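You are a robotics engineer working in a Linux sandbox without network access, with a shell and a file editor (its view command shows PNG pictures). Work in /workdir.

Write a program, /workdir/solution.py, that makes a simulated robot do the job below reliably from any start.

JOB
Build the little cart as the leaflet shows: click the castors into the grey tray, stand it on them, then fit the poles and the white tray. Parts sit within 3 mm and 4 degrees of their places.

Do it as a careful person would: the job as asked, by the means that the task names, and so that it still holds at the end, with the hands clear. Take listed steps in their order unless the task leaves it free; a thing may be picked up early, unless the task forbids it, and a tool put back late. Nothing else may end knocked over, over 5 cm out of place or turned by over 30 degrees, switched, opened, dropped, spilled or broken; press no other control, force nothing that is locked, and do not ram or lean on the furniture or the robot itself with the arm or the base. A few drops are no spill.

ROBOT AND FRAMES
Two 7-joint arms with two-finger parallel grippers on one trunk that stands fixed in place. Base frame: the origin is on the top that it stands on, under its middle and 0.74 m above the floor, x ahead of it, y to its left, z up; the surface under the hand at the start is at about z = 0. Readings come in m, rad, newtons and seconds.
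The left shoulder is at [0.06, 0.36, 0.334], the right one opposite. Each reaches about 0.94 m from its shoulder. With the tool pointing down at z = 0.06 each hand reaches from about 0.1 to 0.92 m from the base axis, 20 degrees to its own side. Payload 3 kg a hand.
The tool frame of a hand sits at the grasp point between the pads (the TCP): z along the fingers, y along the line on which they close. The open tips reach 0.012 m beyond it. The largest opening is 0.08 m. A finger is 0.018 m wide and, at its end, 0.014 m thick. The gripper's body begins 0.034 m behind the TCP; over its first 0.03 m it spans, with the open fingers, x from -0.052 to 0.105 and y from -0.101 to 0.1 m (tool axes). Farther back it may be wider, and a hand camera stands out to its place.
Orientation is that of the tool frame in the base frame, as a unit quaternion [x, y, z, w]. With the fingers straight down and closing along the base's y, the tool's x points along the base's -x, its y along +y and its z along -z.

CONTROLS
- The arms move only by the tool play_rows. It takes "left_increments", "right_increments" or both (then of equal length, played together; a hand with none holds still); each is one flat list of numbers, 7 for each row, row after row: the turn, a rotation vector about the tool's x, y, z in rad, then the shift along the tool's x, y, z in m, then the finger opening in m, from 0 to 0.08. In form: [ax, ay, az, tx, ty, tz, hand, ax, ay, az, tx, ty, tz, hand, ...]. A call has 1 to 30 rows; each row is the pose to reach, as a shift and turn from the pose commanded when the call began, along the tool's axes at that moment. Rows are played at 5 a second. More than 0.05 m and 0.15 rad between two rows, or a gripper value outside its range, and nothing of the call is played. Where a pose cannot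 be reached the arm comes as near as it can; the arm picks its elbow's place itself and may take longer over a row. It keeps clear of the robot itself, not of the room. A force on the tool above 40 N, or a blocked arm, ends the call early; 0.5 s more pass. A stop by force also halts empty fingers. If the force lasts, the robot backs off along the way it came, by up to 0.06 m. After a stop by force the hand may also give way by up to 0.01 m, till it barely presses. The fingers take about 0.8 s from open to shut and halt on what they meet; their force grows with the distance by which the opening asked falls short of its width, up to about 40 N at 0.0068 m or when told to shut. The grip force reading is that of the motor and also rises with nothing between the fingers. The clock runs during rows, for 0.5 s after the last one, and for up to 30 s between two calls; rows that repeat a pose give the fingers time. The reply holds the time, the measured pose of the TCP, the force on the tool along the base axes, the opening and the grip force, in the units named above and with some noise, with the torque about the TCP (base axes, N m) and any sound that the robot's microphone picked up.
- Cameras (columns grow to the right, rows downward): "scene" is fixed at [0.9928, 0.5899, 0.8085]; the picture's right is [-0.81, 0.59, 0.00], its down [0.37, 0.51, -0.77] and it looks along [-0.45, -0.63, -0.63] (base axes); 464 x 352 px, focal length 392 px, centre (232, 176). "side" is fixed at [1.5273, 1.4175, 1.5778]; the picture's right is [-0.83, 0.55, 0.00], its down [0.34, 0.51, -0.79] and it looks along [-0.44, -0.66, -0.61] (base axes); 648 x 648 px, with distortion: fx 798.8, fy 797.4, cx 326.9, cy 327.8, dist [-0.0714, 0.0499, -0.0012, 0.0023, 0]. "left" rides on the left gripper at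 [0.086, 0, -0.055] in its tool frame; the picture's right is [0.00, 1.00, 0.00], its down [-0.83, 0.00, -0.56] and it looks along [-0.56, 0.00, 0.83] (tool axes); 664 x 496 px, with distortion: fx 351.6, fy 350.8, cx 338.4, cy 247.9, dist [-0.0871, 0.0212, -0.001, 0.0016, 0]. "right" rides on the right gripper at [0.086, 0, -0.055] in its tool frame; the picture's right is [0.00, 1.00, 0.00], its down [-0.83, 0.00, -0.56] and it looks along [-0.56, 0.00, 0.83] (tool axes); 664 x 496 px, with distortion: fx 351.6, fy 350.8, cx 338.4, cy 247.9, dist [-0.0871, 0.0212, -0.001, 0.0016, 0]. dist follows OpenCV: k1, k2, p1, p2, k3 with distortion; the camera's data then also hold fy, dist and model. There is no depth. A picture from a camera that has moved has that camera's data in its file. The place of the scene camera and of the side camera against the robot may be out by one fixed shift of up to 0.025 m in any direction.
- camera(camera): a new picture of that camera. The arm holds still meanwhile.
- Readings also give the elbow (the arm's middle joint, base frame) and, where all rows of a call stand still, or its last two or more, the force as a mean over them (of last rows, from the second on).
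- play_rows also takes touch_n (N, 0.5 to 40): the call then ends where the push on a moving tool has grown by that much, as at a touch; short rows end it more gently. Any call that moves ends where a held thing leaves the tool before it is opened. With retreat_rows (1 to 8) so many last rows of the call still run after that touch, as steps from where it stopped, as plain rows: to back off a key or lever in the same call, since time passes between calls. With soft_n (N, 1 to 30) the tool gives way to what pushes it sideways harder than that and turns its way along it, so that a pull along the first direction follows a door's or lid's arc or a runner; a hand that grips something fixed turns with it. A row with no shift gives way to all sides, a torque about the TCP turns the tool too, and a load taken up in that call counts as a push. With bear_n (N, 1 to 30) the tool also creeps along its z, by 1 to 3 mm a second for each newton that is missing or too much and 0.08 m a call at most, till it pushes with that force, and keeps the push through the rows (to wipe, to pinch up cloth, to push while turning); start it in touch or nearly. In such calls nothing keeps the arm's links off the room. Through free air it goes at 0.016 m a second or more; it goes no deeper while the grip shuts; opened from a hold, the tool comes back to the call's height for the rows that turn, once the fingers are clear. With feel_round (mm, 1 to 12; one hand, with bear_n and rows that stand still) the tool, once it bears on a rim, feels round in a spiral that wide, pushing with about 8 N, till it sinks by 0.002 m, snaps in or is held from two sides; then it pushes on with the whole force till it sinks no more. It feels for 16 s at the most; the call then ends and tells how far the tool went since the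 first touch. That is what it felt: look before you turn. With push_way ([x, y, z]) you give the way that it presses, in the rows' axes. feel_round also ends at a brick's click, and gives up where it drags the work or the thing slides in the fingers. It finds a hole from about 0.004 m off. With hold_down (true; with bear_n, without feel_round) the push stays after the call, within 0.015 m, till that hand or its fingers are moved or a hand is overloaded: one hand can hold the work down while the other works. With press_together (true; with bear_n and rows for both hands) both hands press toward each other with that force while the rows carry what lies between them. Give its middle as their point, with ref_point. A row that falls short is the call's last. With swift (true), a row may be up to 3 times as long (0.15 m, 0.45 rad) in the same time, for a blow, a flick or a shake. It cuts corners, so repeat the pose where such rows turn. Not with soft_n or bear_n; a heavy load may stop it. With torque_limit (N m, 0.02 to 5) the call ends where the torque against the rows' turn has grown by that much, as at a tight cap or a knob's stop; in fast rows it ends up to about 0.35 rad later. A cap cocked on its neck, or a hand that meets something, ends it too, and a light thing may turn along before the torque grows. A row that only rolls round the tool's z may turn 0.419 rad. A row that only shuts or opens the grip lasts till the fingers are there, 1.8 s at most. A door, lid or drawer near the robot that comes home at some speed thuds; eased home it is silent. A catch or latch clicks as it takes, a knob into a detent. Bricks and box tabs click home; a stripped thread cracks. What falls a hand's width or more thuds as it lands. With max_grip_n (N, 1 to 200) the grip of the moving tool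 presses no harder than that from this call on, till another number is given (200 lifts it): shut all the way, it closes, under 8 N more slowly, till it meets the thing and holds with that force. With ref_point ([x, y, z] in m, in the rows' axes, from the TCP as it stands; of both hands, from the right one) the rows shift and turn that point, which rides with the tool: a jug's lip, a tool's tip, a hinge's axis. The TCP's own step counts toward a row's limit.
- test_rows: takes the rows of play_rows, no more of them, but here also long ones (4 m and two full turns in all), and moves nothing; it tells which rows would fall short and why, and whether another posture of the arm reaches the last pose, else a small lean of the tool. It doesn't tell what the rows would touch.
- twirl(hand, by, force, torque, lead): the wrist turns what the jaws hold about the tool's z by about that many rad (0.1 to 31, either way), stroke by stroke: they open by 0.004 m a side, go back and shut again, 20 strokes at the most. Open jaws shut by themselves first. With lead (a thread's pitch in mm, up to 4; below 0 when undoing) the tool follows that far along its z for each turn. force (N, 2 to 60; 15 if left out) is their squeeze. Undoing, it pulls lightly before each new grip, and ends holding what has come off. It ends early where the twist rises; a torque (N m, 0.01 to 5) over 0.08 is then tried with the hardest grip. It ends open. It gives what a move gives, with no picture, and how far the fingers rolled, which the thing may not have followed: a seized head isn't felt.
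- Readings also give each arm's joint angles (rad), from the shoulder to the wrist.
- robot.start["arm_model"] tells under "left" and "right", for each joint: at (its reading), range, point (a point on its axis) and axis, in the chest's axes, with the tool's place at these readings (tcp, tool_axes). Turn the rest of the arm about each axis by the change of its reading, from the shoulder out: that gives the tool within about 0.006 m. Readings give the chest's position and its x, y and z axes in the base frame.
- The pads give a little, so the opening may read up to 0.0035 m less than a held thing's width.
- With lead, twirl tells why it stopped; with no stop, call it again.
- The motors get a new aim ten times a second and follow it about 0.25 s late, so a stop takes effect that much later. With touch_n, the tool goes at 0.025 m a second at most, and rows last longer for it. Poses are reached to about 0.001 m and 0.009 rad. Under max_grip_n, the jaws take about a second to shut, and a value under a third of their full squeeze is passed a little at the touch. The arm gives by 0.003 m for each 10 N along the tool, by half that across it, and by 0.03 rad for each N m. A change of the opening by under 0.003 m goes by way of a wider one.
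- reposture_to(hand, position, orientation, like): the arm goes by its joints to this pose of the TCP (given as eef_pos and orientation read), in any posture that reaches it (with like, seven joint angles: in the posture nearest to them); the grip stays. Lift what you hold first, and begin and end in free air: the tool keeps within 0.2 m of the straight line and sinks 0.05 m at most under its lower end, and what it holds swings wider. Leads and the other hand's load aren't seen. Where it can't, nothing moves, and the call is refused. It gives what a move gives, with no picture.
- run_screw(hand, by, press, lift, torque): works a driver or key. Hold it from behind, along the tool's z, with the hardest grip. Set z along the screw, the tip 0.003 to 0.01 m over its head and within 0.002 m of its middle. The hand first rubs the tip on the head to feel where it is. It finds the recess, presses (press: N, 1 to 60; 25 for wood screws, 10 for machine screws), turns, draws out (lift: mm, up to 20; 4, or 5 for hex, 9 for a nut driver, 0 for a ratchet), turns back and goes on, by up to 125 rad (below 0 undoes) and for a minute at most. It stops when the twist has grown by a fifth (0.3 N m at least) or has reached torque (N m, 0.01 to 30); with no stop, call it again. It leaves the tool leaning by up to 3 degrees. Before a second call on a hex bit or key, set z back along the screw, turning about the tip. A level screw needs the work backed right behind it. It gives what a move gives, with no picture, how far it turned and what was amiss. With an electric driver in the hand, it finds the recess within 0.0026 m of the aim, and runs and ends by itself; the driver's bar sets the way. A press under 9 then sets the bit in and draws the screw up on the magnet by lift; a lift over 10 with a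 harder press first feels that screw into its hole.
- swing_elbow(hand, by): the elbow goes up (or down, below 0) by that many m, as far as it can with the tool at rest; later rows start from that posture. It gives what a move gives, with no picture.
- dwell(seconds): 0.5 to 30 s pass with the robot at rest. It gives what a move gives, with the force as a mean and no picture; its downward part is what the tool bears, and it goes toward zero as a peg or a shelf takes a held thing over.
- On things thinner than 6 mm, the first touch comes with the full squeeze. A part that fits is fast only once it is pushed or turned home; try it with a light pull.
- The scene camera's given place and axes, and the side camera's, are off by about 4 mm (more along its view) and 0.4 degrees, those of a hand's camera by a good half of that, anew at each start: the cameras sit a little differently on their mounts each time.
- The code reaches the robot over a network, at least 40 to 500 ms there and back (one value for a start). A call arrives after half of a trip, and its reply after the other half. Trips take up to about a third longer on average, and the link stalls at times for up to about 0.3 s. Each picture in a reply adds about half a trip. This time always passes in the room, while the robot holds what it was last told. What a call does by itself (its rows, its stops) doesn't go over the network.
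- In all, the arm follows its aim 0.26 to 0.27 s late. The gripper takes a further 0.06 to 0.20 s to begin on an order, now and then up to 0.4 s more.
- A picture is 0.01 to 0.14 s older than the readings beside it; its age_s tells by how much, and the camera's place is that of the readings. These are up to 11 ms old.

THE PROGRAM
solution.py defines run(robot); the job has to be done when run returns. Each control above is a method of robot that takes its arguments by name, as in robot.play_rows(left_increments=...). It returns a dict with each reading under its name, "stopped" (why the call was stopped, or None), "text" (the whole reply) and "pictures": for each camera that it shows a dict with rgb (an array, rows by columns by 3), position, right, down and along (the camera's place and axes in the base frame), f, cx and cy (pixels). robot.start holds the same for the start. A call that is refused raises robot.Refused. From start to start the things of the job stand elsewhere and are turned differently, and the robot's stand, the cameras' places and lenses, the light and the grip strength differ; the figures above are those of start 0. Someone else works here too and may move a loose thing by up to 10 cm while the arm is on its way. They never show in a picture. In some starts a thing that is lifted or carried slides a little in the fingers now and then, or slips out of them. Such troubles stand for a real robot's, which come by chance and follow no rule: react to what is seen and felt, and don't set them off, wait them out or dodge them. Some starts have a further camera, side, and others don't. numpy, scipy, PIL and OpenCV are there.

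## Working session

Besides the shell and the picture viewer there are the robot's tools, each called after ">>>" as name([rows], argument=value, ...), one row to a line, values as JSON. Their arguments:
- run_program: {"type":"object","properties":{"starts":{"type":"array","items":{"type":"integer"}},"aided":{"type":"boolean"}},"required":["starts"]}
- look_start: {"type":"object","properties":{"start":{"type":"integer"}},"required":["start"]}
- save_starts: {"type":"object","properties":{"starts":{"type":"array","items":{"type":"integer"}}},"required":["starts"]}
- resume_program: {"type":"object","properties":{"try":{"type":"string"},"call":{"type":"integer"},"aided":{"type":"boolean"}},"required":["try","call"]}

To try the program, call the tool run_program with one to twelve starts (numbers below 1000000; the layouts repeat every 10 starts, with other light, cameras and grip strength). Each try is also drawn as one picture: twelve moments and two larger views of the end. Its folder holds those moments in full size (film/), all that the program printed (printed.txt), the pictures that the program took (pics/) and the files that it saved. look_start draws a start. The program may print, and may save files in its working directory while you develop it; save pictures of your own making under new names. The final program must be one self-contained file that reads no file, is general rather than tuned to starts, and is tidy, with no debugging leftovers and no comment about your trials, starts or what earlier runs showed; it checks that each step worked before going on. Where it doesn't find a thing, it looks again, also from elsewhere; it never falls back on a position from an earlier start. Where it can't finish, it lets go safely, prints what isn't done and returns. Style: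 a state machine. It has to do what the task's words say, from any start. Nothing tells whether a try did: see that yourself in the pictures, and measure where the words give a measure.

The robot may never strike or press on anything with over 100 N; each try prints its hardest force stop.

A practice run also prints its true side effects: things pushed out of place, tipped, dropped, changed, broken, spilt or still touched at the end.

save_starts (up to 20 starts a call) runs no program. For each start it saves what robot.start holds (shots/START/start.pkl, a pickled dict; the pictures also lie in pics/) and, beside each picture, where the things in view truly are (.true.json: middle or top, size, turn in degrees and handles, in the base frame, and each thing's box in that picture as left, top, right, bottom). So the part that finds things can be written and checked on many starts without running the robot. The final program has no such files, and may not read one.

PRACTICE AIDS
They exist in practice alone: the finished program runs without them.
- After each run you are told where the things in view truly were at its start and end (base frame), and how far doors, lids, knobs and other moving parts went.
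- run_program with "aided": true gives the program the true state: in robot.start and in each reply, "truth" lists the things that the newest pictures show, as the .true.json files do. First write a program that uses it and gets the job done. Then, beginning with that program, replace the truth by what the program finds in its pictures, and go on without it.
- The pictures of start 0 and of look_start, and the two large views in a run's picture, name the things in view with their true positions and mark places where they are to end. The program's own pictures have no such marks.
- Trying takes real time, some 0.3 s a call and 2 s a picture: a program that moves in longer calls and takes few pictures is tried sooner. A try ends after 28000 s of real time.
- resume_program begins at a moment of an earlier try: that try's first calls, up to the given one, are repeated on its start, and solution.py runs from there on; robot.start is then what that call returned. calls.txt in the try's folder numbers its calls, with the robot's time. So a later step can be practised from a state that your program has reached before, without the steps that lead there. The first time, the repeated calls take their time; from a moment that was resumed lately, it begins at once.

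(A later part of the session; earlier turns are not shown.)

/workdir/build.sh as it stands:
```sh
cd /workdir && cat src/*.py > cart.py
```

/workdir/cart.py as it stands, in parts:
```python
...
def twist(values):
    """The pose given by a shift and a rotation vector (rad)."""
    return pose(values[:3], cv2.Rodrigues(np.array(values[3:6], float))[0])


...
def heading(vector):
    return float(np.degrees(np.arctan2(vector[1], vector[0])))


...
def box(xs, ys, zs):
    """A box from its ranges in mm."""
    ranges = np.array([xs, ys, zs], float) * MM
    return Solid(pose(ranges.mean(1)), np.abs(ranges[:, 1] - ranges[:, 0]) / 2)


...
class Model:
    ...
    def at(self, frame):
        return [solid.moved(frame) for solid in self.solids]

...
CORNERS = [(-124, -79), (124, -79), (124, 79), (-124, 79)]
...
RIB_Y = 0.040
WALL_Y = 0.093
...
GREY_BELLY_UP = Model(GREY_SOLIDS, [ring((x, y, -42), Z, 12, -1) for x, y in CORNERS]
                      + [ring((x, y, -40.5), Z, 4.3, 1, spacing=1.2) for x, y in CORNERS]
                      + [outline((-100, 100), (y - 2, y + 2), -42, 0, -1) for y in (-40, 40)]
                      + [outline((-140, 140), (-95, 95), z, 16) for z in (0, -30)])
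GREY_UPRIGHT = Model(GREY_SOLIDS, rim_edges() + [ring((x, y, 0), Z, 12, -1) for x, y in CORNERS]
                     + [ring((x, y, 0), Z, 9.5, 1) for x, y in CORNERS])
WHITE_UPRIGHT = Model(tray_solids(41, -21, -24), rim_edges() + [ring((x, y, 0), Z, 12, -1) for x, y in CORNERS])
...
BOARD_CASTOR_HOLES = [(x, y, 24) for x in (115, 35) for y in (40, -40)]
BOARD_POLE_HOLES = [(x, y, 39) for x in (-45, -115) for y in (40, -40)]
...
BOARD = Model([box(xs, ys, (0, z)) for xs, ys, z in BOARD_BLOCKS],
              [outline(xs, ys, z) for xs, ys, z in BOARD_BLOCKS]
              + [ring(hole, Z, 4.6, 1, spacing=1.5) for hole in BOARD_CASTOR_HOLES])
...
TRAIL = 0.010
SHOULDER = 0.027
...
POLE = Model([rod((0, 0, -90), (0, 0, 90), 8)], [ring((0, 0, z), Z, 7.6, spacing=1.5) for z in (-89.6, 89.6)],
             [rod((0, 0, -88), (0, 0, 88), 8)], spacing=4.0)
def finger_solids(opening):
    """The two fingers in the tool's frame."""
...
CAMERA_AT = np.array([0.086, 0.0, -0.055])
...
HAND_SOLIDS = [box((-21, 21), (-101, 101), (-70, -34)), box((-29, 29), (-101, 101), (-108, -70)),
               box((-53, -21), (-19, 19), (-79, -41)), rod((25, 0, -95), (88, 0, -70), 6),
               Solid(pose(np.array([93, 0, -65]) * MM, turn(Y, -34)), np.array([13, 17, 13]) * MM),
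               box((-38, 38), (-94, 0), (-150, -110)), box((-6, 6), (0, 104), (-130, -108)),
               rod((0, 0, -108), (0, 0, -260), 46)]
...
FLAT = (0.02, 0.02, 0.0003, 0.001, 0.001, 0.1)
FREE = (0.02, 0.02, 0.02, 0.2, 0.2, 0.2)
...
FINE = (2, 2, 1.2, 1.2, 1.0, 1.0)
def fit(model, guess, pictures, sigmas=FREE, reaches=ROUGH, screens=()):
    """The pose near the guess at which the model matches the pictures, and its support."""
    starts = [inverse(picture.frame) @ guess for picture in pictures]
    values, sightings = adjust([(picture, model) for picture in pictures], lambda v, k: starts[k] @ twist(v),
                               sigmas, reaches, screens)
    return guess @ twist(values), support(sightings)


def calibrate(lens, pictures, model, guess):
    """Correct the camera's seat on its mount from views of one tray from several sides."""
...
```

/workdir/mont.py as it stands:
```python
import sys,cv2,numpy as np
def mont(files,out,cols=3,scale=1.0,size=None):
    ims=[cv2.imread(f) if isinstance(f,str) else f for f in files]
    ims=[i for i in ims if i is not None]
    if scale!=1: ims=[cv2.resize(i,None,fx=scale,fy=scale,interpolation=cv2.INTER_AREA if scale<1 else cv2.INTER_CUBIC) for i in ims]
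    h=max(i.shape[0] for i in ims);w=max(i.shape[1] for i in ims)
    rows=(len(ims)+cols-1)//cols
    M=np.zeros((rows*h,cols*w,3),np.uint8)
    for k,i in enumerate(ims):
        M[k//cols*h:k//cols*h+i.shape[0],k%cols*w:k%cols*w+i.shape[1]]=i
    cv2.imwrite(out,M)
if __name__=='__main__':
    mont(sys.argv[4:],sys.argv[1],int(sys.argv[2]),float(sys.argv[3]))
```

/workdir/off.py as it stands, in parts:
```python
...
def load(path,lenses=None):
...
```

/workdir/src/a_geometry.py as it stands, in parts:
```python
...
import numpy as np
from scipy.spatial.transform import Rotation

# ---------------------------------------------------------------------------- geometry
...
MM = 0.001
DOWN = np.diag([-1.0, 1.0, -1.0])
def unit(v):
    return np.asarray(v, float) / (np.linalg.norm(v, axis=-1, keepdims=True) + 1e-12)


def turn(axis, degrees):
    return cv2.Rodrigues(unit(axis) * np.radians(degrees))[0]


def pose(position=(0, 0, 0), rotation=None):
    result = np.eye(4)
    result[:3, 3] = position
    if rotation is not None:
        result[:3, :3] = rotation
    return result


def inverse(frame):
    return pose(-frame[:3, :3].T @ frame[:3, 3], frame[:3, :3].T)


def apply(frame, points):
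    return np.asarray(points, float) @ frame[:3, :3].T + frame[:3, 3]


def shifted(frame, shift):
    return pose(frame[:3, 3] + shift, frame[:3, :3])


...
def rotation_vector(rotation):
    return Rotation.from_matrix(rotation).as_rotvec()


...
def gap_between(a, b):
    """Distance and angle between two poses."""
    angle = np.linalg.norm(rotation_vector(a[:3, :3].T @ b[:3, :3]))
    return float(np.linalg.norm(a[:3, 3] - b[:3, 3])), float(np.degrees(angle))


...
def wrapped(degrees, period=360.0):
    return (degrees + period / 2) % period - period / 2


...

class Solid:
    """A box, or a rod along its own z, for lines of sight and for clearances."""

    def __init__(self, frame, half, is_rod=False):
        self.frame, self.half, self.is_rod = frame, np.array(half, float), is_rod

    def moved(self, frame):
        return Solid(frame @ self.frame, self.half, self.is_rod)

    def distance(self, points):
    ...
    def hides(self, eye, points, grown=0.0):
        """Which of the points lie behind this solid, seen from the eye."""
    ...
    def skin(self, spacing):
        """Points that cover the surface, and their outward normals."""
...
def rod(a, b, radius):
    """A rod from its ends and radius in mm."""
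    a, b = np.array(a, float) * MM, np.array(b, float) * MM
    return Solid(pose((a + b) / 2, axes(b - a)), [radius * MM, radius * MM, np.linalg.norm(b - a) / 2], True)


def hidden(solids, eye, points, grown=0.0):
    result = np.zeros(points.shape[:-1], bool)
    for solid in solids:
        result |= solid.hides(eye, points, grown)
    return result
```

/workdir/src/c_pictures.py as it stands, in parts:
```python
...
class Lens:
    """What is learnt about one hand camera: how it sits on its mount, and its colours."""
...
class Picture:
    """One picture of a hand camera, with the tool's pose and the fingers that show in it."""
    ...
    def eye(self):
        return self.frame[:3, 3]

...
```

```bash
cd /workdir; python - <<'E'
import re
s=open('src/a_geometry.py').read()
s=s.replace("from scipy.spatial.transform import Rotation\n","from scipy.spatial.transform import Rotation\n")
s=s.replace("    return Rotation.from_matrix(rotation).as_rotvec()","    return cv2.Rodrigues(np.ascontiguousarray(rotation))[0].ravel()")
s=s.replace('''class Solid:
    """A box''','''def yaw_and_lean(frame):
    """A tool's orientation as a turn about the vertical and a lean (rad) from fingers down."""
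    rotation = frame[:3, :3] @ DOWN
    yaw = np.degrees(np.arctan2(rotation[1, 0] - rotation[0, 1], rotation[0, 0] + rotation[1, 1]))
    return yaw, rotation_vector(turn(Z, -yaw) @ rotation)


def glide(start, end, step, swing, extra_turn=0.0):
    """The poses along a straight move, at most a step and a swing (degrees) apart."""
    (yaw, lean), (end_yaw, end_lean) = yaw_and_lean(start), yaw_and_lean(end)
    spin = wrapped(end_yaw - yaw) + extra_turn
    way = end[:3, 3] - start[:3, 3]
    angle = np.hypot(spin, np.degrees(np.linalg.norm(end_lean - lean)))
    count = int(np.ceil(max(np.linalg.norm(way) / step, angle / swing, 1)))
    return [pose(start[:3, 3] + share * way,
                 turn(Z, yaw + share * spin) @ cv2.Rodrigues(lean + share * (end_lean - lean))[0] @ DOWN)
            for share in np.arange(1, count + 1) / count]


class Solid:
    """A box''')
s=s.replace('''        result |= solid.hides(eye, points, grown)
    return result
''','''        result |= solid.hides(eye, points, grown)
    return result


def skin_of(solids, spacing):
    return np.vstack([solid.skin(spacing)[0] for solid in solids])


def clearance(solids, points, limit=0.05):
    """The least distance from the points to the solids, counted up to a limit."""
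    points = points.reshape(-1, 3)
    low, high = points.min(0), points.max(0)
    for solid in solids:
        reach = np.abs(solid.frame[:3, :3]) @ solid.half + max(limit, 0)
        near_low, near_high = solid.frame[:3, 3] - reach, solid.frame[:3, 3] + reach
        if (near_low < high).all() and (near_high > low).all():
            near = points[((points > near_low) & (points < near_high)).all(1)]
            if len(near):
                limit = min(limit, solid.distance(near).min())
    return limit
''')
open('src/a_geometry.py','w').write(s)
E
cat > src/e_arms.py <<'E'
# -------------------------------------------------------------------------------- arms

class Trouble(Exception):
    """A step did not go as planned."""


class Chain:
    """The joints of one arm, to foresee what it reaches and where its links will be."""

    LINKS = ((1, 3, 0.07), (3, 4, 0.065), (4, 6, 0.06))

    def __init__(self, model, chest, tool_pose):
        self.at = np.array(model["at"])
        self.low, self.high = np.array(model["range"]).T + [[0.06], [-0.06]]
        self.points = apply(chest, model["point"])
        self.axes = unit(np.array(model["axis"]) @ chest[:3, :3].T)
        self.tool = tool_pose

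    def forward(self, joints):
        frame, points, directions = np.eye(4), [], []
        for point, axis, change in zip(self.points, self.axes, joints - self.at):
            points.append(frame[:3, :3] @ point + frame[:3, 3])
            directions.append(frame[:3, :3] @ axis)
            rotation = cv2.Rodrigues(axis * change)[0]
            frame = frame @ pose(point - rotation @ point, rotation)
        return frame @ self.tool, np.array(points), np.array(directions)

    def follow(self, poses, joints):
        """The joint angles at the end of a path and the joints' places along it, or None."""
        places = []
        for target in poses:
            for _ in range(12):
                frame, points, directions = self.forward(joints)
                miss = np.r_[target[:3, 3] - frame[:3, 3], 0.3 * rotation_vector(target[:3, :3] @ frame[:3, :3].T)]
                if miss @ miss < 0.002 ** 2:
                    break
                freedom = np.clip(np.minimum(joints - self.low, self.high - joints) / 0.3, 0.15, 1)
                slopes = np.vstack([np.cross(directions, frame[:3, 3] - points).T, 0.3 * directions.T]) * freedom
                step = freedom * (slopes.T @ np.linalg.solve(slopes @ slopes.T + 2e-4 * np.eye(6), miss))
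                joints = np.clip(joints + step / max(1.0, np.abs(step).max() / 0.3), self.low, self.high)
            else:
                return None
            places.append(points)
        return joints, np.array(places)

    def links(self, joints):
        points = self.forward(joints)[1] / MM
        return [rod(points[a], points[b], radius / MM) for a, b, radius in self.LINKS]

    def link_clearance(self, places, solids):
        shares = np.linspace(0, 1, 6)[:, None, None]
        return min(clearance(solids, places[:, a] + shares * (places[:, b] - places[:, a]), radius + 0.05) - radius
                   for a, b, radius in self.LINKS)


class Rig:
    """The robot and its newest readings."""

    def __init__(self, robot):
        self.robot, self.reading = robot, robot.start
        self.left, self.right = Arm(self, "left"), Arm(self, "right")

    def call(self, control, **arguments):
        try:
            self.reading = getattr(self.robot, control)(**arguments)
        except self.robot.Refused as refusal:
            raise Trouble(f"{control} was refused: {refusal}") from refusal
        return self.reading


class Arm:
    """One arm with its gripper and its camera."""

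    HAND = skin_of(HAND_SOLIDS, 0.012)
    TRAVEL_MARGIN = 0.025

    def __init__(self, rig, side):
        self.rig, self.side = rig, side
        self.sign = 1 if side == "left" else -1
        self.lens = Lens()
        self.opening = 0.08
        self.bias = np.zeros(3)
        self.load = np.zeros((0, 3))
        self.heard_click = False
        start = rig.robot.start
        chest = pose(start["chest position"], np.array(start["chest axes"]).T)
        self.chain = Chain(start["arm_model"][side], chest, self.tool)

    def read(self, name):
        return np.array(self.rig.reading[f"{self.side}_{name}"], float)

    @property
    def other(self):
        return self.rig.right if self is self.rig.left else self.rig.left

    @property
    def tool(self):
        return pose(self.read("eef_pos") + self.bias, Rotation.from_quat(self.read("orientation")).as_matrix())

    @property
    def width(self):
        return float(self.read("grip_width"))

    @property
    def joints(self):
        return self.read("joint angles")

    @property
    def solids(self):
        hand = [solid.moved(self.tool) for solid in HAND_SOLIDS + finger_solids(self.width)]
        return hand + self.chain.links(self.joints)

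    def look(self):
        """Take a picture.  The camera's place also tells the small bias of the tool's reading."""
        data = self.rig.robot.camera(camera=self.side)["pictures"][self.side]
        self.bias = self.bias + np.array(data["position"]) - apply(self.tool, CAMERA_AT)
        return Picture(data, self.lens, self.tool, self.width)

    def play(self, poses, **options):
        """Go through the poses; returns why the arm stopped early, or None."""
        while poses:
            back, rows = inverse(self.tool), []
            for target in poses[:30]:
                change = back @ target
                rows.append([*rotation_vector(change[:3, :3]), *change[:3, 3], self.opening])
                if np.linalg.norm(rows[-1][:3]) > 2.8:
                    break
            reply = self.rig.call("play_rows", **{f"{self.side}_increments": np.ravel(rows).tolist()}, **options)
            self.heard_click |= "snap" in reply["text"] or "click" in reply["text"]
            if reply["stopped"] or "bear_n" in options:
                return reply["stopped"]
            distance, angle = gap_between(self.tool, poses[len(rows) - 1])
            if distance > 0.012 or angle > 3:
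                return "the arm fell short"
            poses = poses[len(rows):]
        return None

    def run(self, poses, **options):
        stopped = self.play(poses, **options)
        if stopped:
            raise Trouble(f"the {self.side} arm stopped: {stopped}")

    def move(self, target, step=0.03, **options):
        self.run(glide(self.tool, target, step, 6), **options)

    def shift(self, way, step=0.03, **options):
        self.move(shifted(self.tool, way), step, **options)

    def feel(self, target, force, step=0.005):
        """Move toward the target until something is touched; tells whether something was."""
        stopped = self.play(glide(self.tool, target, step, 2), touch_n=force)
        if stopped and "force" not in stopped:
            raise Trouble(f"the {self.side} arm stopped: {stopped}")
        return bool(stopped)

    def settle(self, target, tolerance=0.0003):
        for _ in range(5):
            distance, angle = gap_between(self.tool, target)
            if distance < tolerance and angle < 0.2:
                return
            self.run(glide(self.tool, target, 0.01, 2) + [target])

    def grip(self, opening, **options):
        self.opening = opening
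        self.play([self.tool] * 3, **options)
        return self.width

    def outline(self, opening=None, load=None):
        """Points on the hand, the fingers and what they hold, in the tool's frame."""
        fingers = skin_of(finger_solids(max(self.opening, self.width) if opening is None else opening), 0.006)
        return np.vstack([self.HAND, fingers, self.load if load is None else load])

    def route(self, target, solids, then=()):
        """The lowest clear path to the target from which the further poses are reached, or None."""
        start, points, solids = self.tool, self.outline(), solids + self.other.solids
        step = 0.03 if len(self.load) else 0.04

        def room(poses):
            return clearance(solids, np.array([apply(frame, points) for frame in poses]))

        end_margin = min(self.TRAVEL_MARGIN, room([start]), room([target])) - 0.003
        spin = wrapped(yaw_and_lean(target)[0] - yaw_and_lean(start)[0])
        for extra_turn in (0.0, -360.0 * np.sign(spin)):
            for height in np.arange(max(start[2, 3], target[2, 3]), 0.56, 0.025):
                lifted, above = (shifted(end, (height - end[2, 3]) * Z) for end in (start, target))
                across = glide(lifted, above, step, 7, extra_turn)
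                if room(glide(lifted, above, 0.02, 5, extra_turn)) < self.TRAVEL_MARGIN:
                    continue
                rise, sink = glide(start, lifted, step, 7), glide(above, target, step, 7)
                if room(rise + sink) < end_margin:
                    break
                path = rise + across + sink
                followed = self.chain.follow(path + list(then), self.joints)
                if followed is None:
                    break
                if self.chain.link_clearance(followed[1], solids) > 0.005:
                    return path
        return None

    def travel(self, target, solids):
        path = self.route(target, solids)
        if path is None:
            raise Trouble(f"the {self.side} arm has no clear way")
        self.run(path)

    def raise_elbow(self):
        self.rig.call("swing_elbow", hand=self.side, by=0.3)


E
mv src/c_pictures.py src/c_pictures.py.tmp; mv src/c_pictures.py.tmp src/c_pictures.py; sh build.sh; python - <<'E'
from off import *
import pickle,time
class R: 
    start=pickle.load(open('shots/1/start.pkl','rb'))
rig=Rig(R)
pics,L=load('008_start1')
for p in pics:
    a=getattr(rig,p.hand); q=np.array(p.rd[p.hand+'_joint angles'])
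    f,pts,_=a.chain.forward(q); print(p.hand,np.round(gap_between(f,p.tool),4),np.round(pts[3]-p.rd[p.hand+'_elbow'],3),end=' | ')
print(len(Arm.HAND),len(rig.left.outline()))
a=rig.right; q=a.joints; T=a.tool
for p in [p for p in pics if p.hand=='right']:
    t=time.time(); r=a.chain.follow(glide(T,p.tool,0.04,7),q); q=r[0]; T=p.tool; print(np.round(q,2),p.rd['right_joint angles'],round(time.time()-t,3))
t=time.time(); print(len(a.route(tool([0.6,-0.4,0.1],180),BOARD.at(pose([.51,-.4,0])))),time.time()-t)
E
```

```text
left [0.0008 0.0457] [-0.002  0.003  0.001] | left [0.0006 0.0703] [-0.001 -0.004  0.001] | right [0.0008 0.0598] [ 0.001 -0.    -0.002] | right [0.0006 0.1573] [-0.002 -0.     0.   ] | right [0.0012 0.1495] [ 0.002  0.001 -0.003] | right [0.0009 0.0529] [ 0.    -0.002 -0.001] | right [0.0003 0.0518] [ 0.001 -0.     0.002] | right [0.0005 0.1161] [-0.001  0.003 -0.001] | right [0.0006 0.1235] [ 0.001  0.001 -0.003] | right [0.0004 0.1163] [0.003 0.    0.   ] | right [0.0013 0.0904] [ 0.001 -0.003  0.001] | right [0.0007 0.11  ] [-0.001  0.004 -0.   ] | right [0.0005 0.126 ] [ 0.001 -0.001  0.004] | left [0.0005 0.1529] [-0.001  0.    -0.001] | left [0.0008 0.0878] [-0.004 -0.001  0.004] | left [0.0004 0.0806] [-0.     0.    -0.004] | left [0.0007 0.1465] [-0.    -0.002  0.001] | 1974 2710
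[-0.35  0.29  0.1   1.52 -0.15  1.81 -0.24] [-0.335, 0.288, 0.082, 1.517, -0.145, 1.812, -0.246] 0.008
[-0.08  0.24  0.29  1.59  0.03  1.79  0.22] [-0.052, 0.244, 0.26, 1.59, 0.038, 1.792, 0.218] 0.008
[ 0.08  0.9   0.27  0.92 -0.11  1.68  0.3 ] [0.105, 0.894, 0.229, 0.925, -0.084, 1.676, 0.286] 0.008
[ 0.16  1.07  0.26  0.61 -0.12  1.81  0.32] [0.188, 1.129, 0.209, 0.494, -0.087, 1.861, 0.302] 0.002
[-0.58 -0.34 -0.09  2.66 -0.27  1.12 -0.5 ] [-0.482, -0.342, -0.188, 2.653, -0.3, 1.126, -0.478] 0.025
[-0.43 -0.32  0.07  2.63 -0.11  1.16 -0.3 ] [-0.326, -0.321, -0.035, 2.634, -0.141, 1.161, -0.278] 0.005
[-0.09  0.16  0.45  2.05  0.09  1.35  0.34] [0.035, 0.155, 0.326, 2.042, 0.101, 1.358, 0.323] 0.015
[-0.02 -0.29  0.51  2.62  0.2   0.78  0.33] [0.054, -0.279, 0.435, 2.623, 0.166, 0.777, 0.354] 0.006
[ 0.11 -0.23  0.42  2.39 -0.16  1.1  -0.98] [0.19, -0.225, 0.333, 2.395, -0.175, 1.096, -0.967] 0.01
[ 0.29 -0.13  0.18  2.49  0.03  0.77 -2.52] [0.346, -0.134, 0.124, 2.494, 0.019, 0.777, -2.513] 0.011
[ 0.24 -0.53  0.38  2.87 -0.25  0.47 -2.16] [0.284, -0.522, 0.332, 2.864, -0.302, 0.476, -2.122] 0.004
32 0.052481651306152344
```

```bash
cd /workdir; cat > devrig.py <<'E'
"""dev wrapper: logs pictures, prints calls"""
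import sys,os,pickle,time,atexit
sys.path.insert(0,'/workdir')
import numpy as np
np.set_printoptions(precision=4,suppress=True,linewidth=200)
class Spy:
    def __init__(s,robot,verbose=True,start=None):
        s._r=robot; s.Refused=robot.Refused; s.start=dict(robot.start); s.verbose=verbose; s.tag=''; s.n=0
        s.first=start
        s.rd=robot.start; s.f=open('log.pks','wb'); s.truth=robot.start.get('truth'); s.calls=0
    def camera(s,camera):
        r=s._r.camera(camera=camera); s.truth=r.get('truth'); s.calls+=1
        pickle.dump(dict(rd={k:v for k,v in s.rd.items() if k not in('pictures','arm_model')},pic=r['pictures'][camera],cam=camera,tag=s.tag,truth=r.get('truth'),call=s.calls),s.f); s.f.flush(); s.n+=1
        return r
    def __getattr__(s,name):
        def call(**kw):
            r=getattr(s._r,name)(**kw); s.calls+=1
            if name=='test_rows': return r
            s.rd=r
            h=kw.get('hand') or ('left' if 'left_increments' in kw else 'right')
            extra=[l for l in r['text'].split('\n') if not l.startswith(('left','right','chest','t:'))]
            opts={k:v for k,v in kw.items() if 'increments' not in k}
            if s.verbose or r['stopped'] or extra:
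                print(f'  [{s.calls}]',name[:5],h[0],r['t'],opts or '',(r['stopped'] or '')[:70],r[h+'_eef_pos'],'F',r[h+'_wrist_force'],r[h+'_torque'],'g',r[h+'_grip_width'],[e[:150] for e in extra if e!=r['stopped']] or '')
            return r
        return call
    def tell(s,name):
        r=s.camera('scene'); out=[t for t in r['truth'] if name in t['name']]
        for t in out: print('   T',t['name'],t['centre'],t['yaw'],t['tilt'],t['foot_top_z'])
        return out
E
cat > solution.py <<'E'
import sys; sys.path.insert(0,'/workdir')
from devrig import *
from cart import *
def cam(pos,yaw,pitch):
    T=tool([0,0,0],yaw,pitch); return shifted(T,np.array(pos)-T[:3,:3]@CAMERA_AT)
def desc(T): return f"{np.round(T[:3,3]*1000,2)} yaw {heading(T[:3,0]):.2f} z {np.round(T[:3,2],3)}"
def run(robot):
    spy=Spy(robot,False); rig=Rig(spy); L,R=rig.left,rig.right
    g=np.array([0.483,-0.058,0]); G=pose(g,turn(Z,84)@turn(X,180)); W=pose([0.567,0.244,0.041],turn(Z,4)); B=pose([0.51,-0.403,0])
    poles=[pose(apply(B,np.array(h)*MM)*[1,1,0]+[0,0,0.099]) for h in BOARD_POLE_HOLES]
    room=[box((-500,1500),(-1500,1500),(-100,0)),box((-500,1500),(-900,-700),(0,2000)),box((50,300),(-300,240),(0,270))]+BOARD.at(B)+[s for p in poles for s in POLE.at(p)]+WHITE_UPRIGHT.at(W)
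    spy.tag='calib'
    for arm,views in ((L,(([0,0,0.36],0,25),([-0.11,0,0.3],0,0),([0,0.07,0.36],-90,15),([0.10,0,0.3],-150,0))),(R,(([0,0,0.32],0,25),([-0.11,0,0.27],0,0),([0,-0.07,0.35],90,15),([0.10,0,0.27],170,0),([0.0,0,0.33],170,25)))):
        pics=[]
        for off,yaw,pitch in views:
            arm.travel(cam(g+off,yaw,pitch),room); pics.append(arm.look())
        G,s=calibrate(arm.lens,pics,GREY_BELLY_UP,G); print(desc(G),s)
        if arm is L: L.travel(tool([0.45,0.4,0.35],-45),room)
    R.travel(cam([0.6,-0.4,0.35],180,25),room); p1=R.look()
    B,s=fit(BOARD,B,[p1],FLAT); print('board',desc(B),s)
    spy.verbose=True
    for k in range(4):
        C=pose(apply(B,np.array(BOARD_CASTOR_HOLES[k])*MM)*[1,1,0]+[-0.01,0,0.052],DOWN@turn(Z,180))
        grasp=tool(C[:3,3]+[0.005 if k>1 else 0,0,0.002],180)
        R.opening=0.056; spy.tag=f'over{k}'
        R.travel(shifted(grasp,0.06*Z),room); R.look()
        R.feel(grasp,5); R.settle(grasp); R.grip(0); spy.tag=f'held{k}'; R.look()
        hold=inverse(R.tool)@C
        R.shift(0.04*Z,0.008); spy.tag=f'lifted{k}'; R.look()
        hole=apply(G,np.array([*CORNERS[k],-42])*MM)
        Rc=turn(Z,heading(G[:3,0])-90)@C[:3,:3]
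        goal=pose(hole-Rc@[TRAIL,0,SHOULDER],Rc)@inverse(hold)
        R.travel(shifted(goal,0.04*Z),room); spy.tag=f'hover{k}'; p=R.look()
        G2,s=fit(GREY_BELLY_UP,G,[p],FLAT,FINE); print('tray',desc(G2),s)
        R.settle(shifted(goal,0.016*Z))
        R.heard_click=False
        R.feel(shifted(goal,-0.003*Z),10,0.002); print('depth',(R.tool-goal)[:3,3]*1000,R.heard_click)
        R.grip(0.056); R.shift(0.08*Z)
    spy.tell('castor')
    spy.tag='castors in'
    R.travel(cam(g+[0,0,0.36],170,25),room); p=R.look(); G,s=fit(GREY_BELLY_UP,G,[p],FLAT); print('tray',desc(G),s)
    yaw=heading(G[:3,0]); grasp=tool(apply(G,[0,RIB_Y,-0.0433]),yaw); R.opening=0.03
    R.travel(shifted(grasp,0.1*Z),room); R.feel(grasp,4); R.settle(grasp); R.grip(0)
    hold=inverse(R.tool)@G
    R.shift(0.05*Z,0.005); spy.tag='rib'; R.look()
    R.move(tool([0.52,0,0.23],90),0.02); R.move(pose([0.52,0,0.23],turn(X,90)@turn(Z,90)@DOWN),0.02)
    G=R.tool@hold; print('tray',desc(G))
    RL=turn(X,-90)@turn(Z,-90)@DOWN
    L.move(tool([0.48,0.25,0.32],-90)); L.move(pose([0.48,0.25,0.23],RL)); spy.tag='inside'; p=L.look()
    G2,s=fit(GREY_UPRIGHT,G,[p],FREE); print('tray',desc(G2),s)
    side=np.sign(G[0,1]); grasp=pose(apply(G,[0,side*WALL_Y,-0.0125]),RL); L.opening=0.04
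    L.move(shifted(grasp,0.07*Y)); L.look(); L.feel(grasp,4); L.grip(0); L.look()
    hold=inverse(L.tool)@G
    R.grip(0.04); R.shift(-0.12*Y); R.move(tool([0.5,-0.35,0.38],90)); R.raise_elbow(); print(R.joints,R.read('elbow'))
    G=pose([0.49,-0.07,0.089],turn(Z,90))
    if (G@inverse(hold))[0,3]<G[0,3]: G=G@pose(rotation=turn(Z,180))
    goal=G@inverse(hold)
    L.move(shifted(goal,0.12*Z),0.02); L.move(shifted(goal,0.02*Z),0.02); spy.tag='down'; L.look(); L.feel(shifted(goal,-0.01*Z),4); print('set',(L.tool-goal)[:3,3]*1000)
    L.grip(0.04); L.shift(0.15*Z); L.raise_elbow(); print(L.joints,L.read('elbow')); spy.tell('grey')
    L.opening=0.08; L.travel(tool([0.45,0.4,0.35],-45),room); L.raise_elbow(); print(L.joints,L.read('elbow'))
    spy.tag='cart'; R.opening=0.08
    R.travel(cam([0.49,-0.07,0.42],170,25),room); p=R.look(); G,s=fit(GREY_UPRIGHT,G,[p],FLAT); print('tray',desc(G),s)
    pickle.dump(dict(G=G,B=B,W=W,lens=[L.lens,R.lens],start=robot.start),open('/workdir/v/state.pkl','wb'))
E
```

```text
(no output)
```

>>> run_program(starts=[2], aided=true)

```text
start 2: the program crashed; ended at 60 s after 33 calls; force stops 0; side effects: tr castor1 is still touched; picture: runs/009_start2/film.png
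truly, at the start (base frame, m): grey cart tray middle [0.483, -0.058, 0.021], turned 84.0 degrees; cart pole middle [0.465, -0.443, 0.099], turned 0.0 degrees; cart pole middle [0.465, -0.363, 0.099], turned 0.0 degrees; cart pole middle [0.395, -0.443, 0.099], turned 0.0 degrees; cart pole middle [0.395, -0.363, 0.099], turned 0.0 degrees; white cart tray middle [0.567, 0.244, 0.021], turned 4.0 degrees; castor middle [0.615, -0.443, 0.043], turned 90.0 degrees; castor middle [0.615, -0.363, 0.043], turned 90.0 degrees; castor middle [0.535, -0.443, 0.043], turned 90.0 degrees; castor middle [0.535, -0.363, 0.043], turned 90.0 degrees; cart parts board middle [0.51, -0.403, 0.02], turned 90.0 degrees
truly, at the end (base frame, m): grey cart tray middle [0.483, -0.058, 0.021], turned 84.0 degrees; cart pole middle [0.465, -0.443, 0.099], turned 0.0 degrees; cart pole middle [0.465, -0.363, 0.099], turned 0.0 degrees; cart pole middle [0.395, -0.443, 0.099], turned 0.0 degrees; cart pole middle [0.395, -0.363, 0.099], turned 0.0 degrees; white cart tray middle [0.567, 0.244, 0.021], turned 4.0 degrees; castor middle [0.615, -0.443, 0.043], turned 90.0 degrees; castor middle [0.614, -0.364, 0.081], turned 90.0 degrees; castor middle [0.535, -0.443, 0.043], turned 90.0 degrees; castor middle [0.535, -0.363, 0.043], turned 90.0 degrees; cart parts board middle [0.51, -0.403, 0.02], turned 90.0 degrees
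[483.35 -58.1   -0.1 ] yaw 84.65 z [-0.  0. -1.] 0.8974619507789612
[482.85 -58.22  -0.31] yaw 84.70 z [ 0. -0. -1.] 0.9251238107681274
board [ 510.35 -403.5     0.19] yaw 0.34 z [-0.  0.  1.] 0.7094038724899292
  [22] play_ r 45.2   [0.6142, -0.3607, 0.1141] F [0.3, 1.0, 0.2] [-0.02, -0.02, -0.01] g 0.0562 
  [24] play_ r 49.2 {'touch_n': 5}  [0.6167, -0.3632, 0.0528] F [-0.6, 0.6, -0.2] [-0.01, -0.04, 0.03] g 0.0562 
  [25] play_ r 50.4   [0.6154, -0.3631, 0.0533] F [-0.2, -0.7, -0.2] [-0.01, 0.0, 0.01] g 0.0562 
  [26] play_ r 51.7   [0.6154, -0.3631, 0.0532] F [0.7, 0.3, 0.4] [-0.05, 0.01, 0.03] g 0.0562 
  [27] play_ r 52.9   [0.6151, -0.3628, 0.0523] F [0.4, 0.1, 0.3] [0.01, 0.02, 0.03] g 0.0562 
  [28] play_ r 54.1   [0.6151, -0.3628, 0.0534] F [0.0, -0.4, 0.8] [0.01, 0.0, 0.01] g 0.0562 
  [29] play_ r 55.4   [0.6156, -0.3636, 0.0531] F [0.4, 0.3, 1.2] [-0.03, 0.01, -0.04] g 0.0562 
  [30] play_ r 57.0   [0.6157, -0.3635, 0.0531] F [-0.4, -0.1, 0.6] [0.04, -0.01, -0.02] g 0.0357 
  [32] play_ r 59.4   [0.6152, -0.3637, 0.0921] F [0.0, -0.1, 0.0] [0.01, -0.01, -0.01] g 0.0357 
Traceback (most recent call last):
  File "solution.py", line 33, in run
    R.travel(shifted(goal,0.04*Z),room); spy.tag=f'hover{k}'; p=R.look()
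    ~~~~~~~~^^^^^^^^^^^^^^^^^^^^^^^^^^^
  File "/workdir/cart.py", line 726, in travel
    raise Trouble(f"the {self.side} arm has no clear way")
cart.Trouble: the right arm has no clear way
```

```bash
cd /workdir; cp solution.py exp_full.py; cat > solution.py <<'E'
import sys; sys.path.insert(0,'/workdir')
from devrig import *
from cart import *
def run(robot):
    spy=Spy(robot,False); rig=Rig(spy); L,R=rig.left,rig.right
    L.move(tool([0.45,0.4,0.35],-45))
    def err(T,tag):
        E=R.tool[:3,3]-T[:3,3]; print(tag,np.round(E*1000,1),np.round(rotation_vector(R.tool[:3,:3]@T[:3,:3].T)*1000,0),end=' | ')
    for p,yaw in (([0.56,-0.18,0.2],175),([0.40,0.06,0.2],175),([0.61,-0.4,0.25],90)):
        T=tool(p,yaw)
        R.move(shifted(T,0.1*Z)); 
        for h in (0.04,0.02,0.01,0.005,0.002,0.0):
            R.move(shifted(T,h*Z)); err(shifted(T,h*Z),h)
        print()
        for i in range(3):
            rig.call('dwell',seconds=0.5); err(T,'dw')
        print()
        for i in range(4):
            R.run([T]*3); err(T,'again')
        print()
        for i in range(3):
            R.run([R.tool]*3); err(T,'null')
        print('\n')
E
```

```text
(no output)
```

>>> run_program(starts=[2], aided=true)

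```text
start 2: the program ran to its end; ended at 82 s after 53 calls; force stops 0; side effects: none; picture: runs/010_start2/film.png
truly, at the start (base frame, m): grey cart tray middle [0.483, -0.058, 0.021], turned 84.0 degrees; cart pole middle [0.465, -0.443, 0.099], turned 0.0 degrees; cart pole middle [0.465, -0.363, 0.099], turned 0.0 degrees; cart pole middle [0.395, -0.443, 0.099], turned 0.0 degrees; cart pole middle [0.395, -0.363, 0.099], turned 0.0 degrees; white cart tray middle [0.567, 0.244, 0.021], turned 4.0 degrees; castor middle [0.615, -0.443, 0.043], turned 90.0 degrees; castor middle [0.615, -0.363, 0.043], turned 90.0 degrees; castor middle [0.535, -0.443, 0.043], turned 90.0 degrees; castor middle [0.535, -0.363, 0.043], turned 90.0 degrees; cart parts board middle [0.51, -0.403, 0.02], turned 90.0 degrees
truly, at the end (base frame, m): grey cart tray middle [0.483, -0.058, 0.021], turned 84.0 degrees; cart pole middle [0.465, -0.443, 0.099], turned 0.0 degrees; cart pole middle [0.465, -0.363, 0.099], turned 0.0 degrees; cart pole middle [0.395, -0.443, 0.099], turned 0.0 degrees; cart pole middle [0.395, -0.363, 0.099], turned 0.0 degrees; white cart tray middle [0.567, 0.244, 0.021], turned 4.0 degrees; castor middle [0.615, -0.443, 0.043], turned 90.0 degrees; castor middle [0.615, -0.363, 0.043], turned 90.0 degrees; castor middle [0.535, -0.443, 0.043], turned 90.0 degrees; castor middle [0.535, -0.363, 0.043], turned 90.0 degrees; cart parts board middle [0.51, -0.403, 0.02], turned 90.0 degrees
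0.04 [ 1.4 -0.7  1.4] [ 2. -6. -5.] | 0.02 [-0.9  1.  -1. ] [-4.  0.  3.] | 0.01 [0.  0.3 0.6] [ 2.  6. -5.] | 0.005 [ 0.6 -0.7 -0. ] [-4. -2.  3.] | 0.002 [-0.7 -0.1 -0.5] [ 2. -6.  3.] | 0.0 [0.9 0.8 0.2] [ 2.  6. -5.] | 
dw [0.8 0.8 0. ] [ 2.  6. -5.] | dw [ 0.8  0.8 -0.1] [ 2.  6. -5.] | dw [ 0.8  0.8 -0.1] [ 2.  6. -5.] | 
again [-0.4 -0.1  0. ] [-4.  0.  3.] | again [-0.4 -0.2  0. ] [ 4. -8. -5.] | again [ 0.4  0.5 -0.3] [2. 6. 3.] | again [ 0.7 -1.1 -0.1] [-4. -2.  3.] | 
null [ 0.7 -1.1 -0.1] [-4. -2.  3.] | null [ 0.7 -1.1 -0.1] [-4. -2.  3.] | null [ 0.7 -1.1 -0.1] [-4. -2.  3.] | 

0.04 [ 0.4  0.3 -0.8] [ 6.  2. -1.] | 0.02 [ 0.5 -1.   0.3] [-0. -6. -1.] | 0.01 [-0.1  0.2  0.1] [-6.  0. -1.] | 0.005 [-0.1 -0.1 -0. ] [ 6.  2. -3.] | 0.002 [-0.5 -0.7  0.9] [-8.  0. -3.] | 0.0 [ 0.4  0.1 -0.8] [ 6. -0. -1.] | 
dw [ 0.4  0.  -0.8] [ 6. -0. -1.] | dw [ 0.4  0.  -0.8] [ 6. -0. -1.] | dw [ 0.4  0.  -0.8] [ 6. -0. -1.] | 
again [0.5 0.2 0.2] [-4.  2.  3.] | again [-0.2 -0.8  0.1] [ 4. -4.  3.] | again [-0.5  0.7  0. ] [-2.  2. -7.] | again [0.1 0.2 0.3] [-2.  2.  1.] | 
null [0.1 0.3 0.3] [-2.  2.  1.] | null [0.1 0.3 0.3] [-2.  2.  1.] | null [0.1 0.3 0.3] [-2.  2.  1.] | 

0.04 [-1.7 -0.9  0.6] [-3.  0.  3.] | 0.02 [-0.5  0.  -1.3] [-3.  0.  3.] | 0.01 [0.5 1.  0.4] [-3.  0.  3.] | 0.005 [-0.7  0.3  0. ] [ 6. -6. -7.] | 0.002 [ 0.6 -0.5  0. ] [-3.  0.  3.] | 0.0 [ 0.   0.1 -0.1] [3. 6. 3.] | 
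dw [0.1 0.  0. ] [6. 6. 3.] | dw [0.1 0.  0. ] [6. 6. 3.] | dw [ 0.1  0.  -0.1] [6. 6. 3.] | 
again [-0.1  0.1  0.7] [-3.  0. -6.] | again [ 0.   0.2 -0.2] [-3.  0.  3.] | again [ 0.   0.2 -0.2] [-3.  0.  3.] | again [ 0.7 -0.7 -0.1] [ 4. -7. -6.] | 
null [ 0.7 -0.7 -0.1] [ 4. -7. -6.] | null [ 0.7 -0.7 -0.1] [ 4. -7. -6.] | null [ 0.7 -0.7 -0.1] [ 4. -7. -6.] |
```

```bash
cd /workdir; cat > solution.py <<'E'
import sys; sys.path.insert(0,'/workdir')
from devrig import *
from cart import *
def run(robot):
    spy=Spy(robot,False); rig=Rig(spy); L,R=rig.left,rig.right
    L.move(tool([0.45,0.4,0.35],-45))
    def err(T,tag):
        E=R.tool[:3,3]-T[:3,3]; print(tag,np.round(E*1000,1),np.round(rotation_vector(R.tool[:3,:3]@T[:3,:3].T)*1000,0),end=' | ')
    for p,yaw in (([0.56,-0.18,0.2],175),([0.40,0.06,0.2],175),([0.61,-0.4,0.25],90)):
        T=tool(p,yaw)
        R.move(shifted(T,0.1*Z)); 
        for h in (0.06,0.04,0.03):
            R.shift(-(R.tool[2,3]-T[2,3]-h)*Z); err(shifted(T,h*Z),h)
        print()
        for h in (0.02,0.01,0.005,0.002,0.0):
            R.shift(T[:3,3]+h*Z-R.tool[:3,3]); err(shifted(T,h*Z),h)
        print()
        for i in range(4):
            R.shift(T[:3,3]-R.tool[:3,3]); err(T,'again')
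        print()
        for d in (X,X,-X,-X,Y,Y,-Y,-Y):
            a=R.tool; q=R.joints; R.shift(d*0.0005); err(a,str(d)); print(np.round((R.joints-q)*1000))
        print('\n')
E
```

```text
(no output)
```

>>> run_program(starts=[2], aided=true)

```text
start 2: the program ran to its end; ended at 83 s after 65 calls; force stops 0; side effects: none; picture: runs/011_start2/film.png
truly, at the start (base frame, m): grey cart tray middle [0.483, -0.058, 0.021], turned 84.0 degrees; cart pole middle [0.465, -0.443, 0.099], turned 0.0 degrees; cart pole middle [0.465, -0.363, 0.099], turned 0.0 degrees; cart pole middle [0.395, -0.443, 0.099], turned 0.0 degrees; cart pole middle [0.395, -0.363, 0.099], turned 0.0 degrees; white cart tray middle [0.567, 0.244, 0.021], turned 4.0 degrees; castor middle [0.615, -0.443, 0.043], turned 90.0 degrees; castor middle [0.615, -0.363, 0.043], turned 90.0 degrees; castor middle [0.535, -0.443, 0.043], turned 90.0 degrees; castor middle [0.535, -0.363, 0.043], turned 90.0 degrees; cart parts board middle [0.51, -0.403, 0.02], turned 90.0 degrees
truly, at the end (base frame, m): grey cart tray middle [0.483, -0.058, 0.021], turned 84.0 degrees; cart pole middle [0.465, -0.443, 0.099], turned 0.0 degrees; cart pole middle [0.465, -0.363, 0.099], turned 0.0 degrees; cart pole middle [0.395, -0.443, 0.099], turned 0.0 degrees; cart pole middle [0.395, -0.363, 0.099], turned 0.0 degrees; white cart tray middle [0.567, 0.244, 0.021], turned 4.0 degrees; castor middle [0.615, -0.443, 0.043], turned 90.0 degrees; castor middle [0.615, -0.363, 0.043], turned 90.0 degrees; castor middle [0.535, -0.443, 0.043], turned 90.0 degrees; castor middle [0.535, -0.363, 0.043], turned 90.0 degrees; cart parts board middle [0.51, -0.403, 0.02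], turned 90.0 degrees
| 
[1. 0. 0.] [ 0.   0.  -0.1] [0. 0. 0.] | [0. 0. 0. 0. 0. 0. 0.]
[1. 0. 0.] [ 0.7 -0.8 -0.2] [0. 0. 0.] | [-2.  2. -2. -2.  0.  0. -2.]
[-1. -0. -0.] [-0.6  1.   0.2] [0. 0. 0.] | [ 2. -2.  2.  2.  0. -2.  2.]
[-1. -0. -0.] [0. 0. 0.] [0. 0. 0.] | [0. 0. 0. 0. 0. 2. 0.]
[0. 1. 0.] [-0.9  0.3 -0.2] [0. 0. 0.] | [ 0.  0.  0.  2.  0. -2.  1.]
[0. 1. 0.] [0.1 0.  0.1] [0. 0. 0.] | [0. 0. 0. 0. 0. 0. 0.]
[-0. -1. -0.] [0. 0. 0.] [0. 0. 0.] | [0. 0. 0. 0. 0. 0. 0.]
[-0. -1. -0.] [0. 0. 0.] [0. 0. 0.] | [0. 0. 0. 0. 0. 0. 0.]


0.06 [ 1.1 -0.4  0.4] [-0. -4.  1.] | 0.04 [ 0.8 -0.6  1.1] [ 2. -4. -1.] | 0.03 [ 0.8 -0.5  0.4] [ 2. -4.  1.] | 
0.02 [-0.7 -0.2 -0.4] [ 2. -4.  1.] | 0.01 [-1.   0.8  0.3] [ 2. -4. -1.] | 0.005 [ 0.6 -0.5 -0.2] [ 2. -4.  1.] | 0.002 [-0.4  0.4  0. ] [ 2. -4.  1.] | 0.0 [ 0.3 -0.5 -0.3] [ 2. -4.  1.] | 
again [-0.3  0.4 -0.3] [ 2. -4.  1.] | again [-0.3  0.4 -0.4] [ 2. -4.  1.] | again [ 0.6 -0.5  0.8] [ 2. -4.  1.] | again [ 0.5 -0.5  0.7] [ 2. -4.  1.] | 
[1. 0. 0.] [ 0.1  0.  -1.2] [0. 0. 0.] | [ 0.  2.  0.  2. -1. -3.  0.]
[1. 0. 0.] [0.6 0.7 0.1] [0. 0. 0.] | [ 0.  1.  0. -5.  0.  2.  2.]
[-1. -0. -0.] [-1.2 -0.6 -0.3] [0. 0. 0.] | [ 0. -1.  0.  5.  0. -2. -2.]
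[-1. -0. -0.] [0.1 0.1 0. ] [0. 0. 0.] | [0. 0. 0. 0. 0. 0. 0.]
[0. 1. 0.] [-0.4  0.8  0.2] [0. 0. 0.] | [ 0.  0.  2. -2.  0.  0.  4.]
[0. 1. 0.] [ 0.  -0.1  0. ] [0. 0. 0.] | [0. 0. 0. 0. 0. 0. 0.]
[-0. -1. -0.] [ 0.  -0.1  1.1] [0. 0. 0.] | [ 0. -2.  0.  0.  1.  3. -2.]
[-0. -1. -0.] [0. 0. 0.] [0. 0. 0.] | [0. 0. 0. 0. 0. 0. 0.]


0.06 [-1.7 -1.1 -0.5] [0. 3. 0.] | 0.04 [-0.7 -0.7 -0.8] [0. 0. 0.] | 0.03 [-1.3 -0.6  0.4] [0. 3. 0.] | 
0.02 [0.2 0.2 0. ] [0. 3. 0.] | 0.01 [-0.6 -0.4 -0.3] [0. 3. 0.] | 0.005 [0.3 0.3 0.7] [0. 3. 0.] | 0.002 [ 0.9 -0.7  1. ] [0. 3. 0.] | 0.0 [ 0.5  0.3 -0.6] [0. 3. 0.] | 
again [ 0.4  0.2 -0.7] [0. 3. 0.] | again [0.2 0.3 0.2] [0. 3. 0.] | again [-0.3 -0.6  0.3] [0. 3. 0.] | again [-1.1  0.1  0. ] [0. 3. 0.] | 
[1. 0. 0.] [1.5 0.  0.2] [0. 0. 0.] | [ 0.  3.  0. -6.  2.  2.  0.]
[1. 0. 0.] [ 0.  -0.1  0.1] [0. 0. 0.] | [ 0.  0.  0.  0.  0. -2.  0.]
[-1. -0. -0.] [ 0.   0.  -0.1] [0. 0. 0.] | [0. 0. 0. 0. 0. 0. 0.]
[-1. -0. -0.] [-0.7  1.1  0. ] [0. 0. 0.] | [ 0. -2.  0.  4. -2.  0.  2.]
[0. 1. 0.] [ 0.  -0.1  0. ] [0. 0. 0.] | [0. 0. 0. 0. 0. 0. 0.]
[0. 1. 0.] [0. 0. 0.] [0. 0. 0.] | [0. 0. 0. 0. 0. 0. 0.]
[-0. -1. -0.] [0. 0. 0.] [0. 0. 0.] | [0. 0. 0. 0. 0. 0. 0.]
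[-0. -1. -0.] [ 0.6 -0.7  0.1] [0. 0. 0.] | [ 0.  2.  0. -4.  2.  2. -2.]
```

```bash
cd /workdir
python - <<'E'
s=open('/workdir/src/e_arms.py').read()
a=s.index("    def look(self):"); b=s.index("    def outline(self")
s=s[:a]+'''    def look(self):
        """Take a picture.  The camera's place also tells the small bias of the tool's reading."""
        data = self.rig.robot.camera(camera=self.side)["pictures"][self.side]
        change = np.array(data["position"]) - apply(self.tool, CAMERA_AT)
        self.bias, self.aim = self.bias + change, shifted(self.aim, change)
        return Picture(data, self.lens, self.tool, self.width)

    def play(self, poses, **options):
        """Go through the poses; returns why the arm stopped early, or None.

        Rows count from the commanded pose, which is not reported.  The aim keeps track of it
        and is drawn a little toward the measured pose after each call.
        """
        while poses:
            start, rows = self.aim, []
            for target in poses[:30]:
                change = inverse(start) @ target
                rows.append([*rotation_vector(change[:3, :3]), *change[:3, 3], self.opening])
                if np.linalg.norm(rows[-1][:3]) > 2.8:
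                    break
            reply = self.rig.call("play_rows", **{f"{self.side}_increments": np.ravel(rows).tolist()}, **options)
            self.heard_click |= "snap" in reply["text"] or "click" in reply["text"]
            end, poses = poses[len(rows) - 1], poses[len(rows):]
            miss = inverse(end) @ self.tool
            miss = np.r_[miss[:3, 3], rotation_vector(miss[:3, :3])]
            if "on the row's line" in (reply["stopped"] or "") and gap_between(start, end)[1] < 1:
                way = unit(end[:3, 3] - start[:3, 3])
                self.aim = shifted(end, way * (way @ (self.tool[:3, 3] - end[:3, 3])))
                return reply["stopped"]
            if reply["stopped"] or "bear_n" in options:
                self.aim = self.tool
                return reply["stopped"]
            if np.linalg.norm(miss[:3]) > 0.012 or np.linalg.norm(miss[3:]) > 0.06:
                self.aim = end
                return "it fell short"
            self.aim = end @ twist(0.3 * miss)
        return None

    def run(self, poses, **options):
        stopped = self.play(poses, **options)
        if stopped:
            raise Trouble(f"the {self.side} arm stopped: {stopped}")

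    def move(self, target, step=0.03, **options):
        self.run(glide(self.aim, target, step, 6), **options)

    def shift(self, way, step=0.03, **options):
        self.move(shifted(self.aim, way), step, **options)

    def feel(self, target, force, step=0.005):
        """Move toward the target until something is touched; tells whether something was."""
        stopped = self.play(glide(self.aim, target, step, 2), touch_n=force)
        if stopped and "force" not in stopped:
            raise Trouble(f"the {self.side} arm stopped: {stopped}")
        return bool(stopped)

    def grip(self, opening, **options):
        self.opening = opening
        self.play([self.aim] * 3, **options)
        return self.width

'''+s[b:]
s=s.replace("        self.heard_click = False\n","        self.heard_click = False\n        self.aim = self.tool\n")
s=s.replace("start, points, solids = self.tool,","start, points, solids = self.aim,")
s=s.replace("min(self.TRAVEL_MARGIN, room([start]), room([target])) - 0.003","min(0.008, room([start]), room([target])) - 0.002")
open('/workdir/src/e_arms.py','w').write(s)
s=open('/workdir/exp_full.py').read()
s=s.replace("box((50,300),(-300,240),(0,270))]","Solid(pose([0.28,-0.03,0],turn(Y,-25))@pose([-0.05,0,0.15]),[0.05,0.25,0.15])]")
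s=s.replace(" R.settle(grasp);","").replace("R.settle(","R.move(")
open('/workdir/solution.py','w').write(s)
E
sh build.sh
```

```text
(no output)
```

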